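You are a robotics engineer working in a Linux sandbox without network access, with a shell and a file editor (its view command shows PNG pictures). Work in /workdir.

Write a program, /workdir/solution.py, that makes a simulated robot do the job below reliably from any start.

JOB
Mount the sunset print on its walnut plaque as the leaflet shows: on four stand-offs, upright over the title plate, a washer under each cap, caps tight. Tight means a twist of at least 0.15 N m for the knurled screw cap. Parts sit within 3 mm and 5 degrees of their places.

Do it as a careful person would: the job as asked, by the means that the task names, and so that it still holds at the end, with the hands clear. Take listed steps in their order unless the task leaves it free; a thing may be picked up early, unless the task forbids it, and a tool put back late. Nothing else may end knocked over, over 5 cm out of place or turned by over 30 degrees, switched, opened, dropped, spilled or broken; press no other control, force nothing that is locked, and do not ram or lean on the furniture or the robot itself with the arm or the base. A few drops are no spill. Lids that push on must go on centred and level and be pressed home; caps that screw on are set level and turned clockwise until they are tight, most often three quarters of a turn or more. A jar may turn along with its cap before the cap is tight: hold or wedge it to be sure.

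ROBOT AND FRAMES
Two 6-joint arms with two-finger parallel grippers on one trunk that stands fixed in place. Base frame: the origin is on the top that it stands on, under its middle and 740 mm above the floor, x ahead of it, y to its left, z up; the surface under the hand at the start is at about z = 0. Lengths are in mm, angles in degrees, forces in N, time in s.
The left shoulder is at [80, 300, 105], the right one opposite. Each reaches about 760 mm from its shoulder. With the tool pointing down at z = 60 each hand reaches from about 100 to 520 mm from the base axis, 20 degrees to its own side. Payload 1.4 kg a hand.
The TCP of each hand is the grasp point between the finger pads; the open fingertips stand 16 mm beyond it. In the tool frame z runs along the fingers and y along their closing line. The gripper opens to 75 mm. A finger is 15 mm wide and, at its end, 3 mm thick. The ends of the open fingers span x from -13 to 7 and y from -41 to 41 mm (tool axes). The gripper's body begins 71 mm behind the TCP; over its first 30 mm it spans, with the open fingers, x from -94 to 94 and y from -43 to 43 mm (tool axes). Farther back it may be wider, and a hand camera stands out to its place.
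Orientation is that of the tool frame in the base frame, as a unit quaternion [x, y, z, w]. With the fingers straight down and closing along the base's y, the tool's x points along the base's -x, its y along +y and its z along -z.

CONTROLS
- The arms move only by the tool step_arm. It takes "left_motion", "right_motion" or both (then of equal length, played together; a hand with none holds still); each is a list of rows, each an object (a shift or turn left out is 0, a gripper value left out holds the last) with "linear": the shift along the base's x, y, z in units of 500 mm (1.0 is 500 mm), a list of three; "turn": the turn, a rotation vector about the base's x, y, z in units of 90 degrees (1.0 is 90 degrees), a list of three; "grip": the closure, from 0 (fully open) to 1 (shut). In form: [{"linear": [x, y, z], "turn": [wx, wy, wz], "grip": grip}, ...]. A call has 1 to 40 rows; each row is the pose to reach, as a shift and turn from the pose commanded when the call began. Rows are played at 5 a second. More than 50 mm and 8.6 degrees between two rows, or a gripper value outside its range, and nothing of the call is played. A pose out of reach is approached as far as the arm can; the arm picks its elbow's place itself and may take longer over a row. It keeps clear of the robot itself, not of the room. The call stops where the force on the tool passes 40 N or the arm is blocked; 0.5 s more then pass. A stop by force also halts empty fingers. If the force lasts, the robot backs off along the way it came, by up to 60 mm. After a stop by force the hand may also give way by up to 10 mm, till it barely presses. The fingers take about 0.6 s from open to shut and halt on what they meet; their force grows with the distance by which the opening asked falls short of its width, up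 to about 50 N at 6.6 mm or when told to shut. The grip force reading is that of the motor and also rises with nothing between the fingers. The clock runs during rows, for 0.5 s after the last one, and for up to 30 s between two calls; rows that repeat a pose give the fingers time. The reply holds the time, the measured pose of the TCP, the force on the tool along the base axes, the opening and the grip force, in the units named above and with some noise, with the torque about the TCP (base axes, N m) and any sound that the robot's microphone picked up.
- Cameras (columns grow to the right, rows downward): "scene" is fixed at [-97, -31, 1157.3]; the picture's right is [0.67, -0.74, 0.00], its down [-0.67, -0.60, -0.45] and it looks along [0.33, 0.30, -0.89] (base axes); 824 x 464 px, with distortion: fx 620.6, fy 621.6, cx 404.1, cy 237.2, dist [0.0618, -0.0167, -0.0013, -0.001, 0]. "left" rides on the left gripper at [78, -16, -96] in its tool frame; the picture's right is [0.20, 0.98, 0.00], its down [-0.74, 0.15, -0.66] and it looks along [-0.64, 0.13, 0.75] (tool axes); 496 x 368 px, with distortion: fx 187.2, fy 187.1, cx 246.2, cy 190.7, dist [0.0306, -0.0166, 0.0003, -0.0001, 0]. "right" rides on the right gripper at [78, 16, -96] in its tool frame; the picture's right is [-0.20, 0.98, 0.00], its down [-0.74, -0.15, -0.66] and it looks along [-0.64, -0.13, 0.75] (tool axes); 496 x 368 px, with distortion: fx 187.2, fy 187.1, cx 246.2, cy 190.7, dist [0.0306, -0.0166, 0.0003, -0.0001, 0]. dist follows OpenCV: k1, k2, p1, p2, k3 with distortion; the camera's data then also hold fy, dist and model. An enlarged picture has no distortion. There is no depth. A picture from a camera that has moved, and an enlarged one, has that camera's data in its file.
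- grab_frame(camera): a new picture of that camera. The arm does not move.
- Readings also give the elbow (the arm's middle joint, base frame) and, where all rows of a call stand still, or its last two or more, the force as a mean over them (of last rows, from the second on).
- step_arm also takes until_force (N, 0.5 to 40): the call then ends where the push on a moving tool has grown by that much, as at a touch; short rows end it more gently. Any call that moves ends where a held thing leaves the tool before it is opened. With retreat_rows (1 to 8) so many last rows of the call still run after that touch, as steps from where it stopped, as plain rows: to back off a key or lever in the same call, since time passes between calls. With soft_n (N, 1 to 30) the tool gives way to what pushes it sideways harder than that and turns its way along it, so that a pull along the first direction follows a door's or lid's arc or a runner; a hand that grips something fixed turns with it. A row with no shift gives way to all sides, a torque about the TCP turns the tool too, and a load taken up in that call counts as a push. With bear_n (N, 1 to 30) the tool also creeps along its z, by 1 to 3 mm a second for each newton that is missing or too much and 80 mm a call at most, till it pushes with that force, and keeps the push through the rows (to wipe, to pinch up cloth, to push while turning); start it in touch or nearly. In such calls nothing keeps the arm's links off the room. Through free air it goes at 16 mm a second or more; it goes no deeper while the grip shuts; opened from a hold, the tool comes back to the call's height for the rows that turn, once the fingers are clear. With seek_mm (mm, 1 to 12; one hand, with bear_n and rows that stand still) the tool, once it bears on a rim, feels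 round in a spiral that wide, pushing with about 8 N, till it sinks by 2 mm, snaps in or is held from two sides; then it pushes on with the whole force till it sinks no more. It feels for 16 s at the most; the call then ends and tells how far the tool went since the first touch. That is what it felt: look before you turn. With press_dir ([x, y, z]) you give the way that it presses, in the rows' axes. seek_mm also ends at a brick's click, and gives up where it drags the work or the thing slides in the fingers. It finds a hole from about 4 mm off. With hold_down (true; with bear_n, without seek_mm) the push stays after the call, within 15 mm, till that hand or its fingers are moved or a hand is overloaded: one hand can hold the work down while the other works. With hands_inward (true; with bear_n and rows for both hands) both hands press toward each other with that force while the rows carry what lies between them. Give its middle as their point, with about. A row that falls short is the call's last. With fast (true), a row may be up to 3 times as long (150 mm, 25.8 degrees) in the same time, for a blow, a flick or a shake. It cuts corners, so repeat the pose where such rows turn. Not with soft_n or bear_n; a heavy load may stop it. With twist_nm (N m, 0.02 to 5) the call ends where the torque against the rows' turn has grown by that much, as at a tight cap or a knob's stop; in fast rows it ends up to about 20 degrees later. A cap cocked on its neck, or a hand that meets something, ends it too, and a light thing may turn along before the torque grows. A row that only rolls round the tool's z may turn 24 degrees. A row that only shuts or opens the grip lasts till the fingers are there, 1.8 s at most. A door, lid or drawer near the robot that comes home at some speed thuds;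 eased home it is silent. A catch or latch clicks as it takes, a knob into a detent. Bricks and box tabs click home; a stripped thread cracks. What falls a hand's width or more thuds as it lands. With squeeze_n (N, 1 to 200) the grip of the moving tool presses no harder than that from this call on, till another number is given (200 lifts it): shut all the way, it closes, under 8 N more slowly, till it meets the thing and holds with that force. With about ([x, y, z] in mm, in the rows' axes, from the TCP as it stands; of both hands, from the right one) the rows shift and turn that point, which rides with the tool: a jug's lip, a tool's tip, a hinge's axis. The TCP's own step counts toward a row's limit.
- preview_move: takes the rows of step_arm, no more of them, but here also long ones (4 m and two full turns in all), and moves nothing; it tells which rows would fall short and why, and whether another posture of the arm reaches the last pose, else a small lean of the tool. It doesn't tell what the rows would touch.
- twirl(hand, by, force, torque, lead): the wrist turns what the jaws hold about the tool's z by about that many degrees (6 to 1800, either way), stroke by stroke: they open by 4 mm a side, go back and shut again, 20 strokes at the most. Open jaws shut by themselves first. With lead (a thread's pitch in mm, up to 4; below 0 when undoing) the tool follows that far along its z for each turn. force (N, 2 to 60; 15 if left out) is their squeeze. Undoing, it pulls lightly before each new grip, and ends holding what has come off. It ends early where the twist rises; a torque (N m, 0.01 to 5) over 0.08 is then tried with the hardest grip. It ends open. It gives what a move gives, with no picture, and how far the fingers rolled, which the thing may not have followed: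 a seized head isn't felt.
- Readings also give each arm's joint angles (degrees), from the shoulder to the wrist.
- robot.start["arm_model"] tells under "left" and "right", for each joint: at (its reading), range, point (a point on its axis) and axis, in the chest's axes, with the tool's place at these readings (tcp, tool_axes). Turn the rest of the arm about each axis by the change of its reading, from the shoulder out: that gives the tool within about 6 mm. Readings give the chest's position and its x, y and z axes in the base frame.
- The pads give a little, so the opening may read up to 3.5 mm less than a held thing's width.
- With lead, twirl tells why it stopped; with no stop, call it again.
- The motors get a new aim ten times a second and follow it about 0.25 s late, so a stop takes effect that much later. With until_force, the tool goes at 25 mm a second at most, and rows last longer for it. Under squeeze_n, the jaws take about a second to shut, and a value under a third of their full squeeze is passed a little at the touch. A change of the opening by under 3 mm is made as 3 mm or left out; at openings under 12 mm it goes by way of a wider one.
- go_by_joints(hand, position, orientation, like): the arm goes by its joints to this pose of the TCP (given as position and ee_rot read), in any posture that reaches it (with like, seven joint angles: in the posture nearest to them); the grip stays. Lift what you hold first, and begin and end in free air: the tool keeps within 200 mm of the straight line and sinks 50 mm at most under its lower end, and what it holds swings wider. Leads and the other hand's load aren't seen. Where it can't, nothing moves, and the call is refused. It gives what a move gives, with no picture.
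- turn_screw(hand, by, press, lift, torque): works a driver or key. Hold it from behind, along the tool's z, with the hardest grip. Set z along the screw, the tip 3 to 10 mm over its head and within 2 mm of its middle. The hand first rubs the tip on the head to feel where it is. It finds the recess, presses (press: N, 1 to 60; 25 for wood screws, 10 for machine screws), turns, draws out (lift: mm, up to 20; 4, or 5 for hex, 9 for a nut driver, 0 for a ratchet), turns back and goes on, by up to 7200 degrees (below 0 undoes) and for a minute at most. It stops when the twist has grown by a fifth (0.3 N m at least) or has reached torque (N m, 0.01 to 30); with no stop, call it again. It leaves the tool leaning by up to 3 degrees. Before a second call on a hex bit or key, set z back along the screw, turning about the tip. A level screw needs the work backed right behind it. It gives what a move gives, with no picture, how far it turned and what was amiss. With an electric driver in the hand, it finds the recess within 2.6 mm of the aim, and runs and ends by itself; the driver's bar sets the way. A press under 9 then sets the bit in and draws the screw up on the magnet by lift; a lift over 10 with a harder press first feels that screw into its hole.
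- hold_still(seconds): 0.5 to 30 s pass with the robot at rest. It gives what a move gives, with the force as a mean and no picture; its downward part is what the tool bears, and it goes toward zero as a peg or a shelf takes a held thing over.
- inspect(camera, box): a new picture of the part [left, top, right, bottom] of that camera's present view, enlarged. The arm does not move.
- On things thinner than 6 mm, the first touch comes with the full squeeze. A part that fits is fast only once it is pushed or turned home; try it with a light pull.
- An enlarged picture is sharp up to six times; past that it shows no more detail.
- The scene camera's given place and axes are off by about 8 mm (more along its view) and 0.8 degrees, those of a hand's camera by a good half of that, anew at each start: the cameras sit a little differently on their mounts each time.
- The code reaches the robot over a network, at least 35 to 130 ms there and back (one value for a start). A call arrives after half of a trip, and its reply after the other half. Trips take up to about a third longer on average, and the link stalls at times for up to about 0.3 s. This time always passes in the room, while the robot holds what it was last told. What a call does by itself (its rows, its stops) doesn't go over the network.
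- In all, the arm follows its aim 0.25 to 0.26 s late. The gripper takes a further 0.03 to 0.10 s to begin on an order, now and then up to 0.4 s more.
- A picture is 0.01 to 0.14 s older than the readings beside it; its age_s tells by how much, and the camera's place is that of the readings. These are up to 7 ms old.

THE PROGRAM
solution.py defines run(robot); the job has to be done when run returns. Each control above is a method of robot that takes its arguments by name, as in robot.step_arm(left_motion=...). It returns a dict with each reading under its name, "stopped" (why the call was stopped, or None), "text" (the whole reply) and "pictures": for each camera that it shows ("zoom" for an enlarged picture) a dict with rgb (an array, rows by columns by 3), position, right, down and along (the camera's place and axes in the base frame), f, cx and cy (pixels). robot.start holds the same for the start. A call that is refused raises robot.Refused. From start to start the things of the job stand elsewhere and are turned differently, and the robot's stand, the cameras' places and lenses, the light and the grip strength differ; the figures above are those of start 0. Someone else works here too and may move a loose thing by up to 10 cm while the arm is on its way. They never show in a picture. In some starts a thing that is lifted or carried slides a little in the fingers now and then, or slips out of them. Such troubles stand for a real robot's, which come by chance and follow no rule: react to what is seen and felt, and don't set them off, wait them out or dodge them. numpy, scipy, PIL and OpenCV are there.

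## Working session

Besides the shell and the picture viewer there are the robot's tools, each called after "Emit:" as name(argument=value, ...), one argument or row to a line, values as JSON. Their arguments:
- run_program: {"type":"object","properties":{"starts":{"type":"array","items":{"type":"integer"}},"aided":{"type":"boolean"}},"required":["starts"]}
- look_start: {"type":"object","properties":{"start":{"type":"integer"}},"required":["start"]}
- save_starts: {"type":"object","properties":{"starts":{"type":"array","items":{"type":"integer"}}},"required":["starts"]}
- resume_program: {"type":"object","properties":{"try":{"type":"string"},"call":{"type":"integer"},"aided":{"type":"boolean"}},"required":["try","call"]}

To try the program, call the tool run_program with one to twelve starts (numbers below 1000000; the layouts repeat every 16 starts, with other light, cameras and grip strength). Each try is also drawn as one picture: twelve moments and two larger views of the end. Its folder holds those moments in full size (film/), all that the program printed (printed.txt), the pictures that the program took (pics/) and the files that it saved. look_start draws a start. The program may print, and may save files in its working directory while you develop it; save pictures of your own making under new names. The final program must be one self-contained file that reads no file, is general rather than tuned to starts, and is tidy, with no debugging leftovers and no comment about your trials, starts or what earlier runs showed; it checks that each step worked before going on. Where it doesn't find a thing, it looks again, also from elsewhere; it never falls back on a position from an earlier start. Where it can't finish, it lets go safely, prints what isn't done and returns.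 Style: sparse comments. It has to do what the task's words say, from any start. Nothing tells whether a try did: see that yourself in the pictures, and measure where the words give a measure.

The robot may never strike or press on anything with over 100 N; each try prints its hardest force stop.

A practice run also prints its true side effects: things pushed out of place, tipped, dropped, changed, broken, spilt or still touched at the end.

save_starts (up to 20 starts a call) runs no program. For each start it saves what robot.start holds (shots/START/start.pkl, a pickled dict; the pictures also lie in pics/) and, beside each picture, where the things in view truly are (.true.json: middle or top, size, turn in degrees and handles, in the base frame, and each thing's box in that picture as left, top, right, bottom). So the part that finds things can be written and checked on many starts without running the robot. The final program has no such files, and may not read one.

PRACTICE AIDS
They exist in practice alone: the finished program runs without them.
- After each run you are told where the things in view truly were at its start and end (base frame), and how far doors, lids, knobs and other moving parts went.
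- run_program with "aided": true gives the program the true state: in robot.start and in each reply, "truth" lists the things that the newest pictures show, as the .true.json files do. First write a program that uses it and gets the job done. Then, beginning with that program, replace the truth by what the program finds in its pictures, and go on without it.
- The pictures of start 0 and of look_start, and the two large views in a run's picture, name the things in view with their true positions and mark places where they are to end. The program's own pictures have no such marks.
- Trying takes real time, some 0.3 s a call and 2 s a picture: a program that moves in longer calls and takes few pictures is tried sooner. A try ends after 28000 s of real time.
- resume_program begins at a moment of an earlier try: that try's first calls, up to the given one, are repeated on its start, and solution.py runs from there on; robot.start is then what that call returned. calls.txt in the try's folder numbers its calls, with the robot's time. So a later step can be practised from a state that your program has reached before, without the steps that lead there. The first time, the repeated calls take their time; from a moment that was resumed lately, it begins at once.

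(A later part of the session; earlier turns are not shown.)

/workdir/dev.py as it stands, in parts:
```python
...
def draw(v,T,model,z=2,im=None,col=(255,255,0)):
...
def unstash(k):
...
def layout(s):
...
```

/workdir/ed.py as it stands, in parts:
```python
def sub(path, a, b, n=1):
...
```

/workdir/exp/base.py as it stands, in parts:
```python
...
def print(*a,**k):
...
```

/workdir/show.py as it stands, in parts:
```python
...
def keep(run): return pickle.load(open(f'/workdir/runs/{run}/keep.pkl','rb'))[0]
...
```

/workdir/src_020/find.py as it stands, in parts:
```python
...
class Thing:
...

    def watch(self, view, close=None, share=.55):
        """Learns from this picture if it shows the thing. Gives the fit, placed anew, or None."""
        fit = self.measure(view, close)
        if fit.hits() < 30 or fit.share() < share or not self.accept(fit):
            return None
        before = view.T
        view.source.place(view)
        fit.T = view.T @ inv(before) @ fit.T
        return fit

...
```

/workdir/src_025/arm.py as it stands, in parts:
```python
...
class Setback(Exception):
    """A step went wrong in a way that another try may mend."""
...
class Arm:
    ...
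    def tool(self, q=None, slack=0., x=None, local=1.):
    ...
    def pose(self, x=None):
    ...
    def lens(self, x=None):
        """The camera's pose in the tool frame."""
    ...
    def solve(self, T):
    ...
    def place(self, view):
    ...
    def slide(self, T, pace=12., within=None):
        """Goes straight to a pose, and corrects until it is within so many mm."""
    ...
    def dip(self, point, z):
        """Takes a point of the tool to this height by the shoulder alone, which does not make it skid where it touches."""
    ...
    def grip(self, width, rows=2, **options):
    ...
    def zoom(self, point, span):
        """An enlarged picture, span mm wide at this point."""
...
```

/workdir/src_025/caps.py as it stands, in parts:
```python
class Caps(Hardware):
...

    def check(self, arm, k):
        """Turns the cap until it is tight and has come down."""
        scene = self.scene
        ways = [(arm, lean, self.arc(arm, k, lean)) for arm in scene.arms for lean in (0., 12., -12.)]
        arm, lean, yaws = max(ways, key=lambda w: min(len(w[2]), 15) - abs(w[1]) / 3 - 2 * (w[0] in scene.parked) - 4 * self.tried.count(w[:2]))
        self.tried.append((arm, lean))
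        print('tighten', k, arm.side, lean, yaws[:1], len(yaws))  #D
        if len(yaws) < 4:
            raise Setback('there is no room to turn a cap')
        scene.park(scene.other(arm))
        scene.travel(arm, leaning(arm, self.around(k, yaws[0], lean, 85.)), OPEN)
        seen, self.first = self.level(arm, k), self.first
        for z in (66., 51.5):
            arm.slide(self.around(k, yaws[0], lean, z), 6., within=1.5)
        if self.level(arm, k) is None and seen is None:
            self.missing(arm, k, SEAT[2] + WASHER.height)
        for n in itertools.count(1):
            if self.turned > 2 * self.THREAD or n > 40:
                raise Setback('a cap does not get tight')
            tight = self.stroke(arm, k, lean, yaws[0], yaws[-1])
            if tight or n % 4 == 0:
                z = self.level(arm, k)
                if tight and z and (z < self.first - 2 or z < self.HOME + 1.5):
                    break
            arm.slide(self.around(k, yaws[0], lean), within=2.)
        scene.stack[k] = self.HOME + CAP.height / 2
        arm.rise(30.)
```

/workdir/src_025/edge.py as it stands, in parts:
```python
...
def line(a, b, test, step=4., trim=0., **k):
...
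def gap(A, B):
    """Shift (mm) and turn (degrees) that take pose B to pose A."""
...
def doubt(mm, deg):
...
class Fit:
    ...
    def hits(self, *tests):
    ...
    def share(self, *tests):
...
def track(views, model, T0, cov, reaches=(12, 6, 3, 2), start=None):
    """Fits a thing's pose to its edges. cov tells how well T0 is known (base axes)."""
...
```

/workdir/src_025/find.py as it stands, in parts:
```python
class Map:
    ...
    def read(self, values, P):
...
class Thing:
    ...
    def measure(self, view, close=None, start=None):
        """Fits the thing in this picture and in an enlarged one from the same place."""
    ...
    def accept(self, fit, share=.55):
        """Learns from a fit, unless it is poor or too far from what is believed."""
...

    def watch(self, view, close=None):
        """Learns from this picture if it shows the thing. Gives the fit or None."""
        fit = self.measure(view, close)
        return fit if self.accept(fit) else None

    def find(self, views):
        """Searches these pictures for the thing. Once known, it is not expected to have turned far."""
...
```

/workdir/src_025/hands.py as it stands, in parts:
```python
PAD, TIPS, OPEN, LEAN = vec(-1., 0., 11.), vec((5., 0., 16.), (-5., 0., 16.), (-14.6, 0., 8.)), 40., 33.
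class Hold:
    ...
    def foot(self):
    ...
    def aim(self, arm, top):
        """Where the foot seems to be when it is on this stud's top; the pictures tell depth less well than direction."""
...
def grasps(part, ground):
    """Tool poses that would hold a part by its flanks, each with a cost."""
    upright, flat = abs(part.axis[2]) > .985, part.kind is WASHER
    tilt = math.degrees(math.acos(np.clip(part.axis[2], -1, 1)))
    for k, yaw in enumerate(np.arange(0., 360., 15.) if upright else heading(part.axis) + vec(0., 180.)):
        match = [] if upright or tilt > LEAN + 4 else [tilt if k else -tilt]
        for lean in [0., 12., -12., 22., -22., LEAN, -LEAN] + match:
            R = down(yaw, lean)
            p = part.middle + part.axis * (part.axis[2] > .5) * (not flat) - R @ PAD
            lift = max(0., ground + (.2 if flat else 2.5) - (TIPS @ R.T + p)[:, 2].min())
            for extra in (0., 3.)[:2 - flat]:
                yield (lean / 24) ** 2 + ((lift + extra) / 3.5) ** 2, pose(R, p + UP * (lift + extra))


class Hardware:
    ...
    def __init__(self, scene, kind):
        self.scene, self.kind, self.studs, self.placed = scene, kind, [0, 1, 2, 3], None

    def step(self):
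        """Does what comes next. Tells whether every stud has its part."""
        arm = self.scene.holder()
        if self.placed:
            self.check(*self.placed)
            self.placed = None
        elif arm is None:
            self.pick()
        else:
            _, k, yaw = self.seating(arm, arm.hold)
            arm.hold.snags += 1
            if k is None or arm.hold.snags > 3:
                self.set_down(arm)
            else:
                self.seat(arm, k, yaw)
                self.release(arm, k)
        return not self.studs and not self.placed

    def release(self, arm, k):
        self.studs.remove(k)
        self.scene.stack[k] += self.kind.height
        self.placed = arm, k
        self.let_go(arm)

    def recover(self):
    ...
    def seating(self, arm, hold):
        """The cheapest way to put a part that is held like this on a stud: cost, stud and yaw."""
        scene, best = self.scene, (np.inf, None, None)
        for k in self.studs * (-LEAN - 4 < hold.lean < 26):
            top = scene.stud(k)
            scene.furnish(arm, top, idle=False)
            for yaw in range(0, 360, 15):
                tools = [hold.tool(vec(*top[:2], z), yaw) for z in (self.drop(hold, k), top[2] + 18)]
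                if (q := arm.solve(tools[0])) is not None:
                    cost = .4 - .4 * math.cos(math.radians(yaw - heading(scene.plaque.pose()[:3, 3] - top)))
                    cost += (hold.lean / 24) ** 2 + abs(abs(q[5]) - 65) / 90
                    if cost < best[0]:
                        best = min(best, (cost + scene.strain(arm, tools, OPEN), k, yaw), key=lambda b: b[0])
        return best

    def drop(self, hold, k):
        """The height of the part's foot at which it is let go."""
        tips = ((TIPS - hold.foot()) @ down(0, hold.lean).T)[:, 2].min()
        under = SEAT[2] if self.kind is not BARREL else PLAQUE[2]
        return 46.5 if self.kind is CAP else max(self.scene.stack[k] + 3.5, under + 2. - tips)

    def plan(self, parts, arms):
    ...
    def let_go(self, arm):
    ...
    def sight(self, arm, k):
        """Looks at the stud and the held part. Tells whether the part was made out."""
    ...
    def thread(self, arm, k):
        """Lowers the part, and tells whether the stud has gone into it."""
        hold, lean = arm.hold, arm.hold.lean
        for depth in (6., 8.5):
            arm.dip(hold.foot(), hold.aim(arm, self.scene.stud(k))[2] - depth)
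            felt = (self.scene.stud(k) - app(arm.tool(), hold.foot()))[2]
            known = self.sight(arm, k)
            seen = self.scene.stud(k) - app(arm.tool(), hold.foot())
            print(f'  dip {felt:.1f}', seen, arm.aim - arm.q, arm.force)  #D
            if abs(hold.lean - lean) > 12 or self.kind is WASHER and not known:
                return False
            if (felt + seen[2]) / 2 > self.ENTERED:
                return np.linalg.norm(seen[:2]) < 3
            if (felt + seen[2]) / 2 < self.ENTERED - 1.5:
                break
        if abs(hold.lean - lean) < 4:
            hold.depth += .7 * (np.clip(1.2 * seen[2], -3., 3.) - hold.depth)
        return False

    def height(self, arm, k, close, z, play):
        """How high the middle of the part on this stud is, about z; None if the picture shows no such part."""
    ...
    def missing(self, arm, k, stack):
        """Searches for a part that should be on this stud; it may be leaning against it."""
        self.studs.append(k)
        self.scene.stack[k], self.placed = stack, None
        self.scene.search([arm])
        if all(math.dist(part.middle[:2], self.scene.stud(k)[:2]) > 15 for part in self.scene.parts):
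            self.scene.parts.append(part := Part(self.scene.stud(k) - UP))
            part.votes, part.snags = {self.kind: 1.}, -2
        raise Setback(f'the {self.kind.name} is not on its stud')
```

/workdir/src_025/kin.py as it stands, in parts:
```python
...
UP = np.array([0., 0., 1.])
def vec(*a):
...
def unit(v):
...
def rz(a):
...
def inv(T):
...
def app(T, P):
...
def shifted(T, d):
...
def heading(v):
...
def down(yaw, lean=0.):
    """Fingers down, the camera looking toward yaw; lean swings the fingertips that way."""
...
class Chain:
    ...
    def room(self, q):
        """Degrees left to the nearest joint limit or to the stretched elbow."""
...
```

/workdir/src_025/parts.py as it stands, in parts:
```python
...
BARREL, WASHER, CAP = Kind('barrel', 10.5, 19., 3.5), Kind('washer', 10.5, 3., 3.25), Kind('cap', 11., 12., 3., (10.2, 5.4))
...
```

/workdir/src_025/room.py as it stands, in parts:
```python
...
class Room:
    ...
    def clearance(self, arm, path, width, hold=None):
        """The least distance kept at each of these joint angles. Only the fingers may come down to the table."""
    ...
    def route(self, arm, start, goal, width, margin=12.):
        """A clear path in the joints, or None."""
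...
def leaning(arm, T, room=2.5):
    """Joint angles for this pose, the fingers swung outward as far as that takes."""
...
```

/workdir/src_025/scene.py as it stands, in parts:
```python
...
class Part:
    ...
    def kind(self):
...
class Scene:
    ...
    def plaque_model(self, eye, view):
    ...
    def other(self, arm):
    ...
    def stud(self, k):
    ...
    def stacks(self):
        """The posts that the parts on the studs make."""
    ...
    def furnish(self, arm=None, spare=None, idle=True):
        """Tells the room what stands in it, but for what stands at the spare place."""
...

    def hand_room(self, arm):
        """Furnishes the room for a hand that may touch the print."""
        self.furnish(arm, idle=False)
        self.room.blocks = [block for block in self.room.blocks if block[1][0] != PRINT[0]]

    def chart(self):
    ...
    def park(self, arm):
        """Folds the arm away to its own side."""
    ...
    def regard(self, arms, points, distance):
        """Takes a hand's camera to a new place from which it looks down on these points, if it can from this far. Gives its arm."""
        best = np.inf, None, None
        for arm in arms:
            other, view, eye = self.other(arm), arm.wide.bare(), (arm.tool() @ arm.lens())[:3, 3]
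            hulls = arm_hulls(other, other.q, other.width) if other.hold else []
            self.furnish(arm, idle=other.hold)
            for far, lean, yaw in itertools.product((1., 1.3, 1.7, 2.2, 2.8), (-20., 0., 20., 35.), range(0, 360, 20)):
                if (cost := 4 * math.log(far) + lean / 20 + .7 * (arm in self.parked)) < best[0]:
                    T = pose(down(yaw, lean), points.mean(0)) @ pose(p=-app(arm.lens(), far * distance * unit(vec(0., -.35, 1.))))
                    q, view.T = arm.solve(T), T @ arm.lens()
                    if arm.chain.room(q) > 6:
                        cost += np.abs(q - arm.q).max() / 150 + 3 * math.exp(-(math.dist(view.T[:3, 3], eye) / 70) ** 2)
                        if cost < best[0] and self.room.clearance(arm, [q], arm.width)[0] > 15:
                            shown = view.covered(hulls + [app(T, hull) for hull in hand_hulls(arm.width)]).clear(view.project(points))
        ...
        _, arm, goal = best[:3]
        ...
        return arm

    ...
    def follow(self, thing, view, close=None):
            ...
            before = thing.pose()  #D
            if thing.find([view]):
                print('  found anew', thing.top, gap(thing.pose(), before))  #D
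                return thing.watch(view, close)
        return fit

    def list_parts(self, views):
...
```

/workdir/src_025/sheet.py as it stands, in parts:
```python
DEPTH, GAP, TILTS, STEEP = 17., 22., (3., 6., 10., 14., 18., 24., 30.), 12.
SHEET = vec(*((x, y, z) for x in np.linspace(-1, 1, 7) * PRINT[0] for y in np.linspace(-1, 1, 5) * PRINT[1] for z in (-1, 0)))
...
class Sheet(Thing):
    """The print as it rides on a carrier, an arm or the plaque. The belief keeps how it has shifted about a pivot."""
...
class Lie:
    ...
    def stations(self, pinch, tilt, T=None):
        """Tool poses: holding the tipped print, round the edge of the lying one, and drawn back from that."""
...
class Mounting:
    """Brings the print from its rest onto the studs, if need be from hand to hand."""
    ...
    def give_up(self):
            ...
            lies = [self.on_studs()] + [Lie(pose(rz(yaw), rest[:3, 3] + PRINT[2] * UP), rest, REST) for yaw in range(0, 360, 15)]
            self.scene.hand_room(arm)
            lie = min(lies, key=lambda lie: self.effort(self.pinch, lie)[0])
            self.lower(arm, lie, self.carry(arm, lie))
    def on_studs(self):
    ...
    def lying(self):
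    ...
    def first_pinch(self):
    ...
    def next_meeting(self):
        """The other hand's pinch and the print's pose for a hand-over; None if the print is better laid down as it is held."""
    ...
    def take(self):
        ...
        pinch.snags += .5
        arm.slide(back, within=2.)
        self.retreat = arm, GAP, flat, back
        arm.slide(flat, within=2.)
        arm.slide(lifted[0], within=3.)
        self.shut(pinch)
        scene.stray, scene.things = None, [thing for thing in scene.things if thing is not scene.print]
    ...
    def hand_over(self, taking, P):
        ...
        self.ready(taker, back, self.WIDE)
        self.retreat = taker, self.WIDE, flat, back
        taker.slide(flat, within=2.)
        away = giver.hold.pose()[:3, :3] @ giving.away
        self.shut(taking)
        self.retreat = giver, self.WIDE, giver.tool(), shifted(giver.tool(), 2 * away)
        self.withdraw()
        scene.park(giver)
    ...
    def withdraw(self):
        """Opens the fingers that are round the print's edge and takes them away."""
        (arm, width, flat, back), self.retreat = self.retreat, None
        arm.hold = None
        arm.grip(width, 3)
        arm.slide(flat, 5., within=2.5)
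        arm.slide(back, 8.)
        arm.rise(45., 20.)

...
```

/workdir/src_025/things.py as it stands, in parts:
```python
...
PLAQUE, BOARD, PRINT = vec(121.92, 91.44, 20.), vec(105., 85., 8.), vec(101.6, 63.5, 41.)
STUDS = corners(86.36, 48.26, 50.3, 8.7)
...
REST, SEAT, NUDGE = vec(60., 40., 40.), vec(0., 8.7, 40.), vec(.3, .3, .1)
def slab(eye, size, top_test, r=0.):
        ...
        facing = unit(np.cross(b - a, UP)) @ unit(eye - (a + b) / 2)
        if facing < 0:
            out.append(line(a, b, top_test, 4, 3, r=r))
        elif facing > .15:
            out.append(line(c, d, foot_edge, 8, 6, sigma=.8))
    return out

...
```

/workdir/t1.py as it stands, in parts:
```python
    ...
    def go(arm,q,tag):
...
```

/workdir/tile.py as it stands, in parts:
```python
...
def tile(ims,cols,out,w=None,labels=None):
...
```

```bash
cd /workdir && cat > t.py <<'E'
exec(open('show.py').read().split("if __name__")[0])
ims=[]
for run,i,box in (('025_start52',0,(170,30,420,200)),('025_start47',6,(160,90,440,260))):
    k=[k for k in keep(run) if k['tag']=='lost'][i];v=unstash(k)
    im=draw(v,k['plaque'],lambda e,w:plaque_model(e,w,k['stack'],k['mounted']),4)
    ims.append(cv2.resize(im[box[1]*4:box[3]*4,box[0]*4:box[2]*4],(1000,660)))
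    fit=track([v],lambda e,w:plaque_model(e,w,k['stack'],k['mounted']),k['plaque'],doubt(1.,.3),(4,2));print(fit.share(),fit.hits())
tile(ims,2,'v/a.png',1800)
E
python3 t.py; cat src/edge.py
```

```text
0.4946808510638298 93
0.4954128440366973 54


class Edges:
    """Points on a thing's edges. The outside lies toward D x (line of sight); r rounds the edge."""

    def __init__(self, P, D, test, r=0., sigma=.3):
        self.P, self.test, self.r, self.sigma = np.asarray(P, float), test, r, sigma
        self.D = np.broadcast_to(D, self.P.shape)

    def only(self, keep):
        return Edges(self.P[keep], self.D[keep], self.test, self.r, self.sigma)

    def seen_from(self, eye):
        N = unit(np.cross(self.D, eye - self.P))
        return self.P + self.r * N, N


def line(a, b, test, step=4., trim=0., **k):
    a, b = vec(*a), vec(*b)
    d = np.linalg.norm(b - a)
    s = np.linspace(trim, d - trim, max(2, int(d / step)))
    return Edges(a + s[:, None] * (b - a) / d, (b - a) / d, test, **k)


def circle(n):
    a = np.arange(n) * 2 * np.pi / n
    return np.c_[np.cos(a), np.sin(a), 0 * a]


def ring(c, radius, test, n=32, **k):
    return Edges(vec(*c) + radius * circle(n), np.cross(UP, circle(n)), test, **k)


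def corners(half_x, half_y, z, y=0.):
    return vec((-half_x, y - half_y, z), (half_x, y - half_y, z), (half_x, y + half_y, z), (-half_x, y + half_y, z))


def sides(c):
    return zip(c, np.roll(c, -1, 0))


def merged(edges):
    groups = {}
    for e in edges:
        groups.setdefault((e.test, e.r, e.sigma), []).append(e)
    return [Edges(np.concatenate([e.P for e in g]), np.concatenate([e.D for e in g]), *key)
            for key, g in groups.items()]


def probe(view, T, e, reach):
    """Looks across each edge point for the real edge. Gives model points, found pixels, normals, quality."""
    M = inv(view.T) @ T
    P, N = e.seen_from(inv(M)[:3, 3])
    px = view.pix(app(M, P))
    ok = view.clear(px, 4)
    if not ok.any():
        return None
    P, N, px = P[ok], N[ok], px[ok]
    t = unit(view.pix(app(M, P + .1 * e.D[ok])) - px + 1e-9)
    n = np.c_[t[:, 1], -t[:, 0]]
    n *= np.sign(((view.pix(app(M, P + .1 * N)) - px) * n).sum(1))[:, None]
    g, k = 4, int(2 * reach) + 1
    s = np.arange(-k - g - 1, k + g + 2) * .5
    at = px[:, None] + s[None, :, None] * n[:, None]
    prof = sum(sample(view.img, at + j * t[:, None]) for j in (-1, 0, 1)) / 3
    a, b = prof[:, :-2 * g], prof[:, 2 * g:]
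    way = unit(b - a + 1e-3)
    steep = ((prof[:, g + 1:-g + 1] - prof[:, g - 1:-g - 1]) * way).sum(-1)
    good = e.test(a, b) * view.clear(at[:, g:-g])
    score = good * np.sqrt(np.maximum(steep, 0) + 1) * (1 - .3 * (s[g:-g] / s[-g]) ** 2)
    best, rows = score[:, 1:-1].argmax(1) + 1, np.arange(len(P))
    near = (best + g)[:, None] + np.arange(-g, g + 1)
    level = (prof[rows[:, None], near] * way[rows, best][:, None]).sum(-1)
    rise = np.maximum(np.diff(level, axis=1), 0) ** 2 + 1e-6
    off = (rise * (s[near][:, 1:] - .25)).sum(1) / rise.sum(1)
    return P, px + off[:, None] * n, n, good[rows, best] * soft(steep[rows, best], 1., 5.)


def gap(A, B):
    """Shift (mm) and turn (degrees) that take pose B to pose A."""
    return np.r_[A[:3, 3] - B[:3, 3], logr(A[:3, :3] @ B[:3, :3].T)]


def moved(T, d):
    return pose(rotv(d[3:]) @ T[:3, :3], T[:3, 3] + d[:3])


def doubt(mm, deg):
    return np.diag(np.r_[np.broadcast_to(mm, 3), np.broadcast_to(deg, 3)] ** 2.)


class Fit:
    """T and cov count the prior in; info and pull are what the picture alone tells about gap(pose, T)."""

    def __init__(self, T, cov, info=np.zeros((6, 6)), pull=np.zeros(6), tally=None):
        self.T, self.cov, self.info, self.pull, self.tally = T, cov, info, pull, tally or {}

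    def hits(self, *tests):
        return sum(n for t, (n, _) in self.tally.items() if not tests or t in tests)

    def share(self, *tests):
        return self.hits(*tests) / max(1, sum(n for t, (_, n) in self.tally.items() if not tests or t in tests))

    def spread(self, p):
        """Standard deviation (mm) of where a point of the model lies."""
        J = np.c_[np.eye(3), np.cross(np.eye(3), self.T[:3, :3] @ p).T * np.pi / 180]
        return math.sqrt(np.trace(J @ self.cov @ J.T))


def track(views, model, T0, cov, reaches=(12, 6, 3, 2), start=None):
    """Fits a thing's pose to its edges. cov tells how well T0 is known (base axes)."""
    T, prior = T0 if start is None else start, np.linalg.inv(cov)
    for reach in reaches:
        found = [(v, e, *hit) for v in views for e in merged(model(app(inv(T), v.T[:3, 3]), v))
                 if len(e.P) and (hit := probe(v, T, e, reach))]
        if not found:
            return Fit(T0, cov)
        for scale in np.geomspace(max(reach / 2, 1.), max(reach / 6, .5), 5):
            H, g, tally = np.zeros((6, 6)), np.zeros(6), {}
            for v, e, P, px, n, good in found:
                lever = P @ T[:3, :3].T
                C = app(inv(v.T), lever + T[:3, 3])
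                at = v.pix(C)
                res = ((px - at) * n).sum(1)
                J = np.stack([((v.pix(C + .01 * d) - at) * n).sum(1) * 100 for d in v.T[:3, :3]], 1)
                J = np.c_[J, np.cross(lever, J) * np.pi / 180]
                w = good / (1 + (res / (scale * e.sigma / .3)) ** 2) ** 2 / (2 * e.sigma) ** 2
                H += J.T @ (J * w[:, None])
                g += J.T @ (res * w)
                hit = (good > .3) & (np.abs(res) < 4 * e.sigma)
                tally[e.test] = np.add(tally.get(e.test, 0), (hit.sum(), len(hit)))
            d = np.linalg.solve(H + prior, g + prior @ gap(T0, T))
            T = moved(T, d)
    return Fit(T, np.linalg.inv(H + prior), H, g - H @ d, tally)
```

View /workdir/v/a.png

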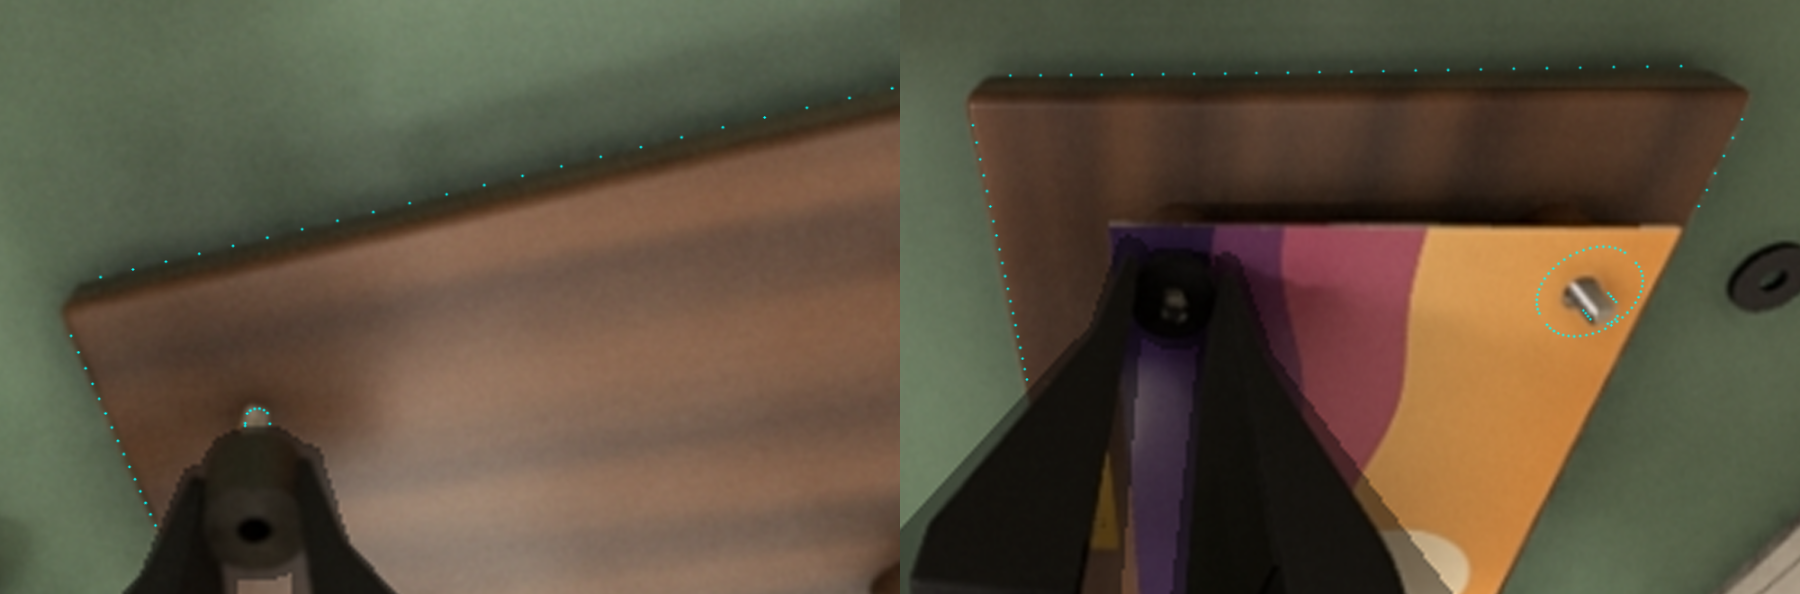

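```bash
cd /workdir && cat ed.py; cat t1.py; cat > e.py <<'E'
from ed import *
sub('things','''        if facing < 0:
            out.append(line(a, b, top_test, 4, 3, r=r))
        elif facing > .15:
            out.append(line(c, d, foot_edge, 8, 6, sigma=.8))
''','''        if facing < .15:
            out.append(line(a, b, top_test, 4, 3, r=r, sigma=.3 if facing < 0 else .6))
        else:
            out.append(line(c, d, foot_edge, 8, 6, sigma=.8))
''')
sub('find','''    def watch(self, view, close=None):
        """Learns from this picture if it shows the thing. Gives the fit or None."""
        fit = self.measure(view, close)
        return fit if self.accept(fit) else None
''','''    def watch(self, view, close=None, share=.55):
        """Learns from this picture if it shows the thing. Gives the fit or None."""
        fit = self.measure(view, close)
        return fit if self.accept(fit, share) else None
''')
sub('scene','''            if thing.find([view]):
                print('  found anew', thing.top, gap(thing.pose(), before))  #D
                return thing.watch(view, close)
        return fit
''','''            thing.find([view])
            print('  sought anew', thing.top, gap(thing.pose(), before))  #D
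            return thing.watch(view, close, .42 if close else .55)
        return fit
''')
sub('scene','''(1., 1.3, 1.7, 2.2, 2.8), (-20., 0., 20., 35.), range(0, 360, 20)):
                if (cost := 4 * math.log(far) + lean / 20 + .7 * (arm in self.parked)) < best[0]:
''','''(1., 1.3, 1.7, 2.2, 2.8), range(-80, 41, 15), range(0, 360, 20)):
                if (cost := 4 * math.log(far) + ((lean + 22) / 32) ** 2 + .7 * (arm in self.parked)) < best[0]:
''')
sub('hands','''    upright, flat = abs(part.axis[2]) > .985, part.kind is WASHER
    tilt = math.degrees(math.acos(np.clip(part.axis[2], -1, 1)))
    for k, yaw in enumerate(np.arange(0., 360., 15.) if upright else heading(part.axis) + vec(0., 180.)):
        match = [] if upright or tilt > LEAN + 4 else [tilt if k else -tilt]
        for lean in [0., 12., -12., 22., -22., LEAN, -LEAN] + match:
            R = down(yaw, lean)
            p = part.middle + part.axis * (part.axis[2] > .5) * (not flat) - R @ PAD
            lift = max(0., ground + (.2 if flat else 2.5) - (TIPS @ R.T + p)[:, 2].min())
            for extra in (0., 3.)[:2 - flat]:
                yield (lean / 24) ** 2 + ((lift + extra) / 3.5) ** 2, pose(R, p + UP * (lift + extra))
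''','''    flat = part.kind is WASHER
    for yaw in heading(part.axis) + np.arange(0., 360., 15.):
        ahead, across, up = part.axis @ rz(yaw)
        tilt, skew = -math.degrees(math.atan2(ahead, up)), max(0., abs(across) - .12) / .12
        for lean in ([0., 12., -12., 22., -22., LEAN, -LEAN] + [tilt] * (10 < abs(tilt) < LEAN + 4)) * int(skew < 3):
            R = down(yaw, lean)
            p = part.middle + (2 * UP if flat else part.axis * (up > .5)) - R @ PAD
            lift = max(0., ground + (.2 if flat else 2.5) - (TIPS @ R.T + p)[:, 2].min())
            for extra in (0.,) if flat else (0., 3., 5.5):
                yield (lean / 24) ** 2 + ((lift + extra) / 3.5) ** 2 + skew ** 2, pose(R, p + UP * (lift + extra))
''')
sub('hands','''    def drop(self, hold, k):
        """The height of the part's foot at which it is let go."""
        tips = ((TIPS - hold.foot()) @ down(0, hold.lean).T)[:, 2].min()
        under = SEAT[2] if self.kind is not BARREL else PLAQUE[2]
        return 46.5 if self.kind is CAP else max(self.scene.stack[k] + 3.5, under + 2. - tips)
''','''    def floor(self, hold):
        """How low the part's foot may go. A fingertip that touched a corner of the loose print would make it flip."""
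        tips = ((TIPS - hold.foot()) @ down(0, hold.lean).T)[:, 2].min()
        return (PLAQUE[2] if self.kind is BARREL else SEAT[2]) + 2.3 - tips

    def drop(self, hold, k):
        """The height of the part's foot at which it is let go."""
        return 46.5 if self.kind is CAP else max(self.scene.stack[k] + 4.5, self.floor(hold))
''')
sub('hands','''        for k in self.studs * (-LEAN - 4 < hold.lean < 26):
''','''        for k in self.studs * int(-LEAN - 4 < hold.lean < 26 and self.floor(hold) < STUDS[0, 2] - self.ENTERED):
''')
sub('hands','''        for depth in (6., 8.5):
            arm.dip(hold.foot(), hold.aim(arm, self.scene.stud(k))[2] - depth)
''','''        for depth in (5.5, 8.):
            arm.dip(hold.foot(), max(hold.aim(arm, self.scene.stud(k))[2] - depth, self.floor(hold) + 1.5 - depth / 4))
''')
sub('hands','''        self.scene, self.kind, self.studs, self.placed = scene, kind, [0, 1, 2, 3], None
''','''        self.scene, self.kind, self.studs, self.placed = scene, kind, [0, 1, 2, 3], []
''')
sub('hands','''            self.check(*self.placed)
            self.placed = None
''','''            self.check(self.placed[0])
            self.placed.pop(0)
''')
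sub('hands','''        self.placed = arm, k
        self.let_go(arm)
''','''        self.placed = [k] + [j for j in range(4) if j != k and self.kind is WASHER and not self.studs]
        self.let_go(arm)
''')
sub('hands','''    def check(self, arm, k):
        """Makes sure that the part has come to rest on its stud, if need be from a second place."""
        scene, z = self.scene, self.scene.stack[k] - self.kind.height / 2
        near = np.linalg.norm(arm.tool()[:3, 3] - scene.stud(k)) < 70
        if not near or self.height(arm, k, arm.zoom(scene.stud(k), 75), z, (1.5, 1.5, .7)) is None:
            arm = scene.regard(scene.arms, scene.stud(k)[None], 165.)
            if self.height(arm, k, scene.sight(arm, k), z, (1., 1., .7)) is None:
                self.missing(arm, k, z - self.kind.height / 2)
''','''    def check(self, k):
        """Makes sure that the part rests on its stud, if need be from several places."""
        scene, z = self.scene, self.scene.stack[k] - self.kind.height / 2
        for arm in scene.arms:
            if math.dist(arm.tool()[:3, 3], scene.stud(k)) < 70:
                if self.height(arm, k, arm.zoom(scene.stud(k), 75), z, (1.5, 1.5, .7)):
                    return
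        for _ in range(2):
            arm = scene.regard(scene.arms, scene.stud(k)[None], 165.)
            if self.height(arm, k, scene.sight(arm, k), z, (1., 1., .7)):
                return
        self.missing(arm, k, z - self.kind.height / 2)
''')
sub('hands','''        self.scene.stack[k], self.placed = stack, None
''','''        self.scene.stack[k], self.placed = stack, []
''')
sub('caps','def check(self, arm, k):','def check(self, k):')
sub('sheet','''        (arm, width, flat, back), self.retreat = self.retreat, None
        arm.hold = None
        arm.grip(width, 3)
        arm.slide(flat, 5., within=2.5)
''','''        (arm, width, flat, back), self.retreat = self.retreat, None
        arm.hold = None
        arm.grip(width, 3)
        if flat is not None:
            arm.slide(flat, 5., within=2.5)
''')
sub('sheet','''        arm.slide(back, within=2.)
        self.retreat = arm, GAP, flat, back
        arm.slide(flat, within=2.)
        arm.slide(lifted[0], within=3.)
''','''        self.retreat = arm, GAP, None, back
        for T in back, flat:
            arm.slide(T, within=2.)
            print('  off', gap(arm.tool(), T)[:3])  #D
            if math.dist(arm.tool()[:3, 3], T[:3, 3]) > 4.5:
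                raise Setback('the hand is held back')
        self.retreat = arm, GAP, flat, back
        arm.slide(lifted[0], within=3.)
''')
sub('sheet','''        self.retreat = taker, self.WIDE, flat, back
''','''        self.retreat = taker, self.WIDE, None, back
''')
sub('sheet','''        self.retreat = giver, self.WIDE, giver.tool(), shifted(giver.tool(), 2 * away)
''','''        self.retreat = giver, self.WIDE, None, shifted(giver.tool(), 2 * away)
''')
sub('scene','''    def hand_room(self, arm):
        """Furnishes the room for a hand that may touch the print."""
        self.furnish(arm, idle=False)
        self.room.blocks = [block for block in self.room.blocks if block[1][0] != PRINT[0]]
''','''    def hand_room(self, arm, berth=6.):
        """Furnishes the room for a hand that may touch the print, and keeps this berth from the stand-offs."""
        self.furnish(arm, idle=False)
        self.room.blocks = [block for block in self.room.blocks if block[1][0] != PRINT[0]]
        self.room.posts += [(x, y, r + berth, z + berth / 2) for x, y, r, z in self.stacks()]
''')
sub('sheet','''            scene.hand_room(arm)
            for (push, (d, gain))''','''            scene.hand_room(arm, 0.)
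            for (push, (d, gain))''')
E
python3 e.py
```

```text
def sub(path, a, b, n=1):
    s=open(path).read()
    assert a in s, (path, a)
    open(path,'w').write(s.replace(a,b) if n==0 else s.replace(a,b,n))
def cut(path, a, b, new):
    s=open(path).read(); i=s.index(a); j=len(s) if b is None else s.index(b,i)
    open(path,'w').write(s[:i]+new+s[j:])
exec(open('dev.py').read())
import builtins
def sim(s):
    S=layout(s);S.stray=None
    for a in S.arms: a.q=a.aim=vec(-75.*a.chain.sign,-10.,98.,80.,0.,-60.*a.chain.sign);a.hold=None;a.width=22.
    t=time.time();M=Mounting(S);print('==',s,len(M.pinches),end=' ')
    def go(arm,q,tag):
        S.furnish(arm);p=None if q is None else S.room.route(arm,arm.q,q,arm.width)
        if p is None: print('   NO PATH',tag,q is not None and S.room.clearance(arm,[q],arm.width,arm.hold))
        elif len(p)>3: print('   long',tag,np.round(p).tolist())
        if q is not None: arm.q=q
    def park(a): go(a,vec(-75.*a.chain.sign,-10.,98.,80.,0.,-60.*a.chain.sign),'park')
    p=M.first_pinch();arm=p.arm;tilt=M.tilt(p,M.lying());held,flat,back=M.lying().stations(p,tilt)
    go(arm,leaning(arm,shifted(back,45*UP)),'take');arm.q=arm.solve(shifted(held,30*UP));print('   take tilt',tilt,arm.q)
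    S.things.remove(S.print)
    for _ in range(4):
        arm.hold=Sheet(M.at,arm,inv(p.T),p.spot,M.SLIP);M.pinch=p;arm.width=1.
        m=M.next_meeting()
        if not m:break
        q,P=m;go(arm,arm.solve(P@p.T),'meet');b=q.arm;b.width=38.;go(b,leaning(b,P@shifted(q.T,2*q.away)),'ready');b.q=b.solve(P@q.T)
        v=S.overhead.given.bare();S.overhead.place(v)
        print('   q5',arm.q[4].round(),b.q[4].round(),'vis',round(Sheet.visible(P,v.covered(arm_hulls(arm,arm.q,1.))),2))
        arm.hold=None;arm.width=38.;b.hold=Sheet(M.at,b,inv(q.T),q.spot,M.SLIP);arm.q=leaning(arm,shifted(P@shifted(p.T,2*p.away),45*UP));park(arm);arm,p=b,q
    lie=M.on_studs();tilt=M.tilt(p,lie);T=lie.tool(p,tilt);go(arm,arm.solve(shifted(T,35*UP)),'lay')
    v=S.overhead.given.bare();S.overhead.place(v)
    print('   lay tilt',tilt,arm.q,'vis',round(Sheet.visible(arm.hold.pose(),v.covered(arm_hulls(arm,arm.q,1.))),2),f'{time.time()-t:.0f}s')
    arm.hold=None;P=S.plaque.pose()@pose(p=vec(0,8.7,51.3));o=''
    for pu in M.pushes:
        c=np.inf
        for a in S.arms:
            S.hand_room(a)
            for h,l in itertools.product((1,-1),(0,12,-12,24,-24)):
                T=pu.tool(P,h,l);c=min(c,S.strain(a,[T,shifted(T,25*UP)],34.)+(l/24)**2)
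        o+=('-' if c==np.inf else str(min(9,int(c))))+' '*(pu.name[1]>.8)
    print('   pushes',o)
for s in (eval(sys.argv[1]) if len(sys.argv)>1 else range(16)): sim(s)Traceback (most recent call last):
  File "/workdir/e.py", line 2, in <module>
    sub('things','''        if facing < 0:
    ~~~^^^^^^^^^^^^^^^^^^^^^^^^^^^^^^^^^^^
                out.append(line(a, b, top_test, 4, 3, r=r))
                ^^^^^^^^^^^^^^^^^^^^^^^^^^^^^^^^^^^^^^^^^^^
    ...<5 lines>...
                out.append(line(c, d, foot_edge, 8, 6, sigma=.8))
                ^^^^^^^^^^^^^^^^^^^^^^^^^^^^^^^^^^^^^^^^^^^^^^^^^
    ''')
    ^^^^
  File "/workdir/ed.py", line 2, in sub
    s=open(path).read()
      ~~~~^^^^^^
FileNotFoundError: [Errno 2] No such file or directory: 'things'
```

```bash
cd /workdir && cat > ed.py <<'E'
def full(p): return p if p.endswith('.py') else f'/workdir/src/{p}.py'
def sub(path, a, b, n=1):
    path=full(path);s=open(path).read()
    assert a in s, (path, a)
    open(path,'w').write(s.replace(a,b) if n==0 else s.replace(a,b,n))
def cut(path, a, b, new):
    path=full(path);s=open(path).read(); i=s.index(a); j=len(s) if b is None else s.index(b,i)
    open(path,'w').write(s[:i]+new+s[j:])
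E
sed -i 's/self.floor(hold) + 1.5 - depth \/ 4))/self.floor(hold)))/' e.py; python3 e.py
cat > t1.py <<'E'
exec(open('dev.py').read())
def sim(s):
    S=layout(s);S.stray=None
    HOME=lambda a:vec(-75.*a.chain.sign,-10.,98.,80.,0.,-60.*a.chain.sign)
    for a in S.arms: a.q=a.aim=HOME(a);a.hold=None;a.width=22.
    S.parked=set(S.arms)
    t=time.time();M=Mounting(S);print('==',s,S.plaque.pose()[:2,3].round(),end=' ')
    def go(arm,q,width=None):
        S.furnish(arm);p=None if q is None else S.room.route(arm,arm.q,q,arm.width)
        if p is None: print('   NO PATH',q is not None and S.room.clearance(arm,[q],arm.width,arm.hold))
        elif len(p)>3: print('   long',len(p))
        if q is not None: arm.q=q
        S.parked.discard(arm)
    S.travel=go
    def regard(arms,P,d):
        try:
            a=S.regard(arms,P,d);e=(a.tool()@a.lens())[:3,3]-P.mean(0);print('      dist',round(np.linalg.norm(e)),'elev',round(np.degrees(np.arcsin(unit(e)[2]))),a.q.round())
        except Setback as e: print('   FAIL',e)
    p=M.first_pinch();arm=p.arm;tilt=M.tilt(p,M.lying());held,flat,back=M.lying().stations(p,tilt)
    go(arm,leaning(arm,shifted(back,45*UP)));arm.q=arm.solve(shifted(held,30*UP));print('   take tilt',tilt)
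    S.things.remove(S.print)
    for _ in range(4):
        arm.hold=Sheet(M.at,arm,inv(p.T),p.spot,M.SLIP);M.pinch=p;arm.width=1.
        m=M.next_meeting()
        if not m:break
        q,P=m;b=q.arm;S.park(b);go(arm,arm.solve(P@p.T));regard([b],app(P,SHEET),280.);b.width=38.;go(b,leaning(b,P@shifted(q.T,2*q.away)));b.q=b.solve(P@q.T)
        arm.hold=None;arm.width=38.;b.hold=Sheet(M.at,b,inv(q.T),q.spot,M.SLIP);arm.q=leaning(arm,shifted(P@shifted(p.T,2*p.away),45*UP));S.park(arm);arm,p=b,q
    lie=M.on_studs();tilt=M.tilt(p,lie);T=lie.tool(p,tilt);go(arm,arm.solve(shifted(T,35*UP)))
    print('   lay tilt',tilt);regard([S.other(arm)],app(arm.hold.pose(),SHEET),280.);S.park(S.other(arm))
    arm.hold=None;P=S.stray=S.plaque.pose()@pose(p=vec(0,8.7,51.3));regard(S.arms,app(P,SHEET),260.)
    print(f'   {time.time()-t:.0f}s')
for s in (eval(sys.argv[1]) if len(sys.argv)>1 else range(16)): sim(s)
E
(python3 t1.py 'range(8)' > /tmp/a.txt 2>&1 &) ; python3 t1.py 'range(8,16)' > /tmp/b.txt 2>&1; sleep 20; cat /tmp/a.txt /tmp/b.txt | cut -c1-150
```

```text
== 0 [301. 422.] print plan ('l', 1, 28, 0, 1) 3.1
   take tilt 14.0
  onward 1.8 3.4 1.8 None
   lay tilt 10.0
   FAIL there is no place to look from
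  regard left [  0.73   1.   -20.   160.     0.97]
      dist 260 elev 85 [  50.  -14.  105.   82.  -18. -110.]
   4s
== 1 [270. 391.] print plan ('l', 1, 0, 0, 1) 5.5
   take tilt 18.0
  onward inf 3.1 3.1 (('r', 2, 0, -15, 1), array([400.,   0., 210.]), -113)
   long 5
  regard right [  4.33   1.   -65.   260.     0.89]
      dist 279 elev 46 [ -1.   0.  95.  66.  63. 111.]
  onward 1.5 4.6 1.5 None
   lay tilt 14.0
  regard left [ 4.93  1.   40.   20.    0.97]
      dist 279 elev 28 [ 40. -56. 117.  80. -12.  16.]
  regard left [ 3.22  1.   25.   20.    1.  ]
      dist 259 elev 43 [ 25. -38. 119.  73.  -2.   5.]
   7s
== 2 [316.  91.] print plan ('r', 2, 0, -30, 1) 6.4
   take tilt 24.0
  onward 2.5 3.3 2.5 None
   lay tilt 18.0
  regard left [  3.96   1.   -65.   120.     0.91]
      dist 280 elev 46 [ 34. -32. 138.  79. -66. -81.]
  regard right [  1.67   1.   -50.   280.     0.94]
      dist 259 elev 61 [ 23.  14. 101.  53.  48. 110.]
   5s
== 3 [187. 569.] print plan ('l', 2, 0, 0, 1) 9.7
   take tilt 18.0
  onward inf 7.7 7.7 (('r', 3, 0, -15, 1), array([400.,   0., 210.]), 128)
  regard right [ 5.41  1.   40.   60.    0.96]
      dist 280 elev 29 [ 30.   5.  56.  82.  19. -22.]
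  onward inf 6.1 6.1 (('l', 1, 0, 15, -1), array([340.,   0., 210.]), -180)
  regard left [  5.74   1.    40.   320.     0.93]
      dist 279 elev 28 [-53.  -7.  70.  80.   9. -11.]
  onward 3.2 6.5 3.2 None
   lay tilt 18.0
   FAIL there is no place to look from
  regard left [  0.81   1.   -35.   280.     0.97]
      dist 260 elev 76 [ 24. -23. 124.  70.  36. 106.]
   5s
== 4 [221.  16.] print plan ('r', 2, 0, 0, 1) 5.7
   take tilt 18.0
  onward 4.0 6.1 4.0 None
   lay tilt 18.0
  regard left [  4.26   1.    25.   300.     0.91]
      dist 280 elev 44 [-58. -13.  90.  80.  -1.   2.]
  regard right [  1.23   1.   -35.   300.     0.91]
      dist 260 elev 77 [26.  7. 97. 78. 38. 86.]
   5s
== 5 [316. 431.] print plan ('l', 1, -28, -15, -1) 7.0
   take tilt 18.0
  onward 3.5 6.3 3.5 None
   lay tilt 18.0
   FAIL there is no place to look from
  regard left [  1.25   1.   -35.   240.     0.97]
      dist 260 elev 75 [-11. -27. 125.  74.  32. 111.]
   4s
== 6 [309. 538.] print plan ('l', 1, 0, 30, 1) 2.5
   take tilt 14.0
  onward 0.9 4.3 0.9 None
   lay tilt 10.0
   FAIL there is no place to look from
  regard left [  1.11   1.   -35.   180.     0.97]
      dist 259 elev 76 [  74.   -8.  113.   66.  -34. -111.]
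   3s
== 7 [286. 215.] print plan ('l', 2, -20, -30, -1) 6.0
   take tilt 24.0
  onward inf 1.7 1.7 (('r', 3, -28, 0, 1), array([400., -60., 210.]), 135)
   long 4
  regard right [  4.09   1.   -65.   180.     0.91]
      dist 281 elev 46 [  86.   -9.  105.   73.  -66. -102.]
  onward 0.1 3.2 0.1 None
   lay tilt 3.0
  regard left [  5.34   1.    40.   340.     0.97]
      dist 280 elev 28 [-32. -56. 122.  74.   7. -10.]
  regard right [  1.09   1.   -35.   300.     1.  ]
      dist 260 elev 76 [ 46.  47.  39.  80.  32. 107.]
   10s
== 8 [281. 424.] print plan ('l', 1, -28, 15, 1) 6.4
   take tilt 24.0
  onward inf 2.4 2.4 (('r', 2, 0, 15, 1), array([400.,   0., 210.]), -135)
   long 4
  regard right [  4.5    1.   -65.   260.     0.86]
      dist 279 elev 46 [ -1.   1.  94.  66.  64. 111.]
  onward 0.8 3.9 0.8 None
   lay tilt 10.0
  regard left [ 3.49  1.   25.   20.    0.94]
      dist 279 elev 43 [ 38. -31. 101.  82.  -7.  18.]
  regard left [  1.9    1.   -20.   260.     0.89]
      dist 259 elev 85 [ -1. -18. 110.  81.  20. 100.]
   7s
== 9 [270. 399.] print plan ('l', 2, 0, 15, -1) 6.7
   take tilt 18.0
  onward inf 3.6 3.6 (('r', 0, -20, -30, 1), array([400.,   0., 210.]), 98)
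  regard right [  4.48   1.   -65.   260.     0.86]
      dist 279 elev 46 [ -1.  -3.  98.  66.  63. 107.]
  onward 1.5 4.4 1.5 None
   lay tilt 14.0
   FAIL there is no place to look from
  regard left [ 3.23  1.   25.   20.    1.  ]
      dist 259 elev 43 [ 25. -41. 120.  74.   1.   4.]
   6s
== 10 [315. 381.] print plan ('l', 1, 0, 0, 1) 3.5
   take tilt 6.0
  onward 7.3 3.0 3.0 (('r', 2, 0, 15, 1), array([400.,   0., 210.]), -142)
   long 5
  regard right [  4.32   1.   -65.   260.     0.89]
      dist 279 elev 46 [ -1.  -1.  95.  65.  65. 109.]
  onward 1.4 4.5 1.4 None
   lay tilt 10.0
  regard left [ 3.62  1.   25.   20.    0.94]
      dist 280 elev 43 [ 13. -27.  99.  81.   2.  -2.]
  regard left [  1.91   1.   -35.   240.     0.94]
      dist 260 elev 76 [-30. -20. 121.  78.  33.  94.]
   6s
== 11 [286. 410.] print plan ('l', 1, 0, 15, 1) 11.5
   take tilt 18.0
  onward inf 8.7 8.7 (('r', 3, 0, -15, 1), array([280.,   0., 210.]), -180)
   long 5
  regard right [ 5.62  1.   40.   60.    0.94]
      dist 280 elev 28 [ 49. -15.  76.  79.   6. -11.]
  onward inf 6.4 6.4 (('l', 2, 20, 15, 1), array([400.,   0., 210.]), 120)
  regard left [  4.33   1.   -65.   100.     0.89]
      dist 280 elev 46 [  -0.   -5.  100.   60.  -63. -111.]
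  onward inf 4.4 4.5 (('r', 0, 0, -30, 1), array([280.,   0., 210.]), 98)
  regard right [ 5.79  1.   40.   60.    0.91]
      dist 280 elev 28 [ 49. -15.  76.  79.   6. -11.]
  onward 2.5 4.3 2.5 None
   lay tilt 18.0
   FAIL there is no place to look from
  regard left [ 2.2   1.   10.   20.    0.97]
      dist 259 elev 58 [ 28. -16. 102.  80.  -1.  11.]
   10s
== 12 [280. 421.] print plan ('l', 1, 0, 15, 1) 7.1
   take tilt 24.0
  onward inf 3.1 3.1 (('r', 2, 20, 15, 1), array([400.,   0., 210.]), -135)
  regard right [  4.15   1.   -65.   260.     0.91]
      dist 279 elev 46 [ -1.  -0.  98.  63.  65. 110.]
  onward 1.4 4.2 1.4 None
   lay tilt 6.0
  regard left [ 3.34  1.   25.   20.    0.97]
      dist 279 elev 43 [ 39. -28. 100.  82.  -8.  15.]
  regard left [  1.9    1.   -35.   240.     0.94]
      dist 259 elev 76 [-28. -32. 129.  79.  35.  90.]
   6s
== 13 [322. 105.] print plan ('l', 1, 0, -15, 1) 5.9
   take tilt 14.0
  onward inf 3.4 3.4 (('r', 2, 0, -30, 1), array([340.,   0., 210.]), -98)
  regard right [  4.31   1.   -65.   260.     0.89]
      dist 279 elev 47 [ -1. -11. 107.  69.  65. 108.]
  onward 1.5 3.2 1.5 None
   lay tilt 14.0
  regard left [  2.87   1.   -50.   180.     0.94]
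      dist 280 elev 61 [-84. -20. 120.  79.  51.  99.]
  regard right [  1.71   1.   -50.   280.     0.94]
      dist 259 elev 62 [ 24.  17. 101.  49.  49. 110.]
   8s
== 14 [305. 537.] print plan ('l', 1, 0, 15, 1) 7.3
   take tilt 10.0
  onward inf 5.8 5.8 (('r', 3, -28, -15, 1), array([280.,   0., 210.]), -180)
  regard right [  4.16   1.   -65.   260.     0.91]
      dist 280 elev 46 [ -1. -24. 115.  73.  64. 111.]
  onward inf 3.3 3.3 (('l', 2, 0, 15, 1), array([400.,   0., 210.]), 120)
  regard left [  4.15   1.   -65.   100.     0.91]
      dist 280 elev 46 [   0.   -3.   98.   64.  -62. -110.]
  onward 1.5 4.6 1.5 None
   lay tilt 10.0
   FAIL there is no place to look from
  regard left [  1.21   1.   -20.   280.     0.97]
      dist 260 elev 85 [ 22.  -3.  96.  78.  21. 103.]
   5s
== 15 [292. 112.] print plan ('l', 0, -20, -60, -1) inf
Traceback (most recent call last):
  File "/workdir/t1.py", line 32, in <module>
    for s in (eval(sys.argv[1]) if len(sys.argv)>1 else range(16)): sim(s)
                                                                    ~~~^^^
  File "/workdir/t1.py", line 19, in sim
    p=M.first_pinch();arm=p.arm;tilt=M.tilt(p,M.lying());held,flat,back=M.lying().stations(p,tilt)
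  File "/workdir/src/sheet.py", line 216, in first_pinch
    raise Setback('the print cannot be grasped where it lies')
Setback: the print cannot be grasped where it lies
```

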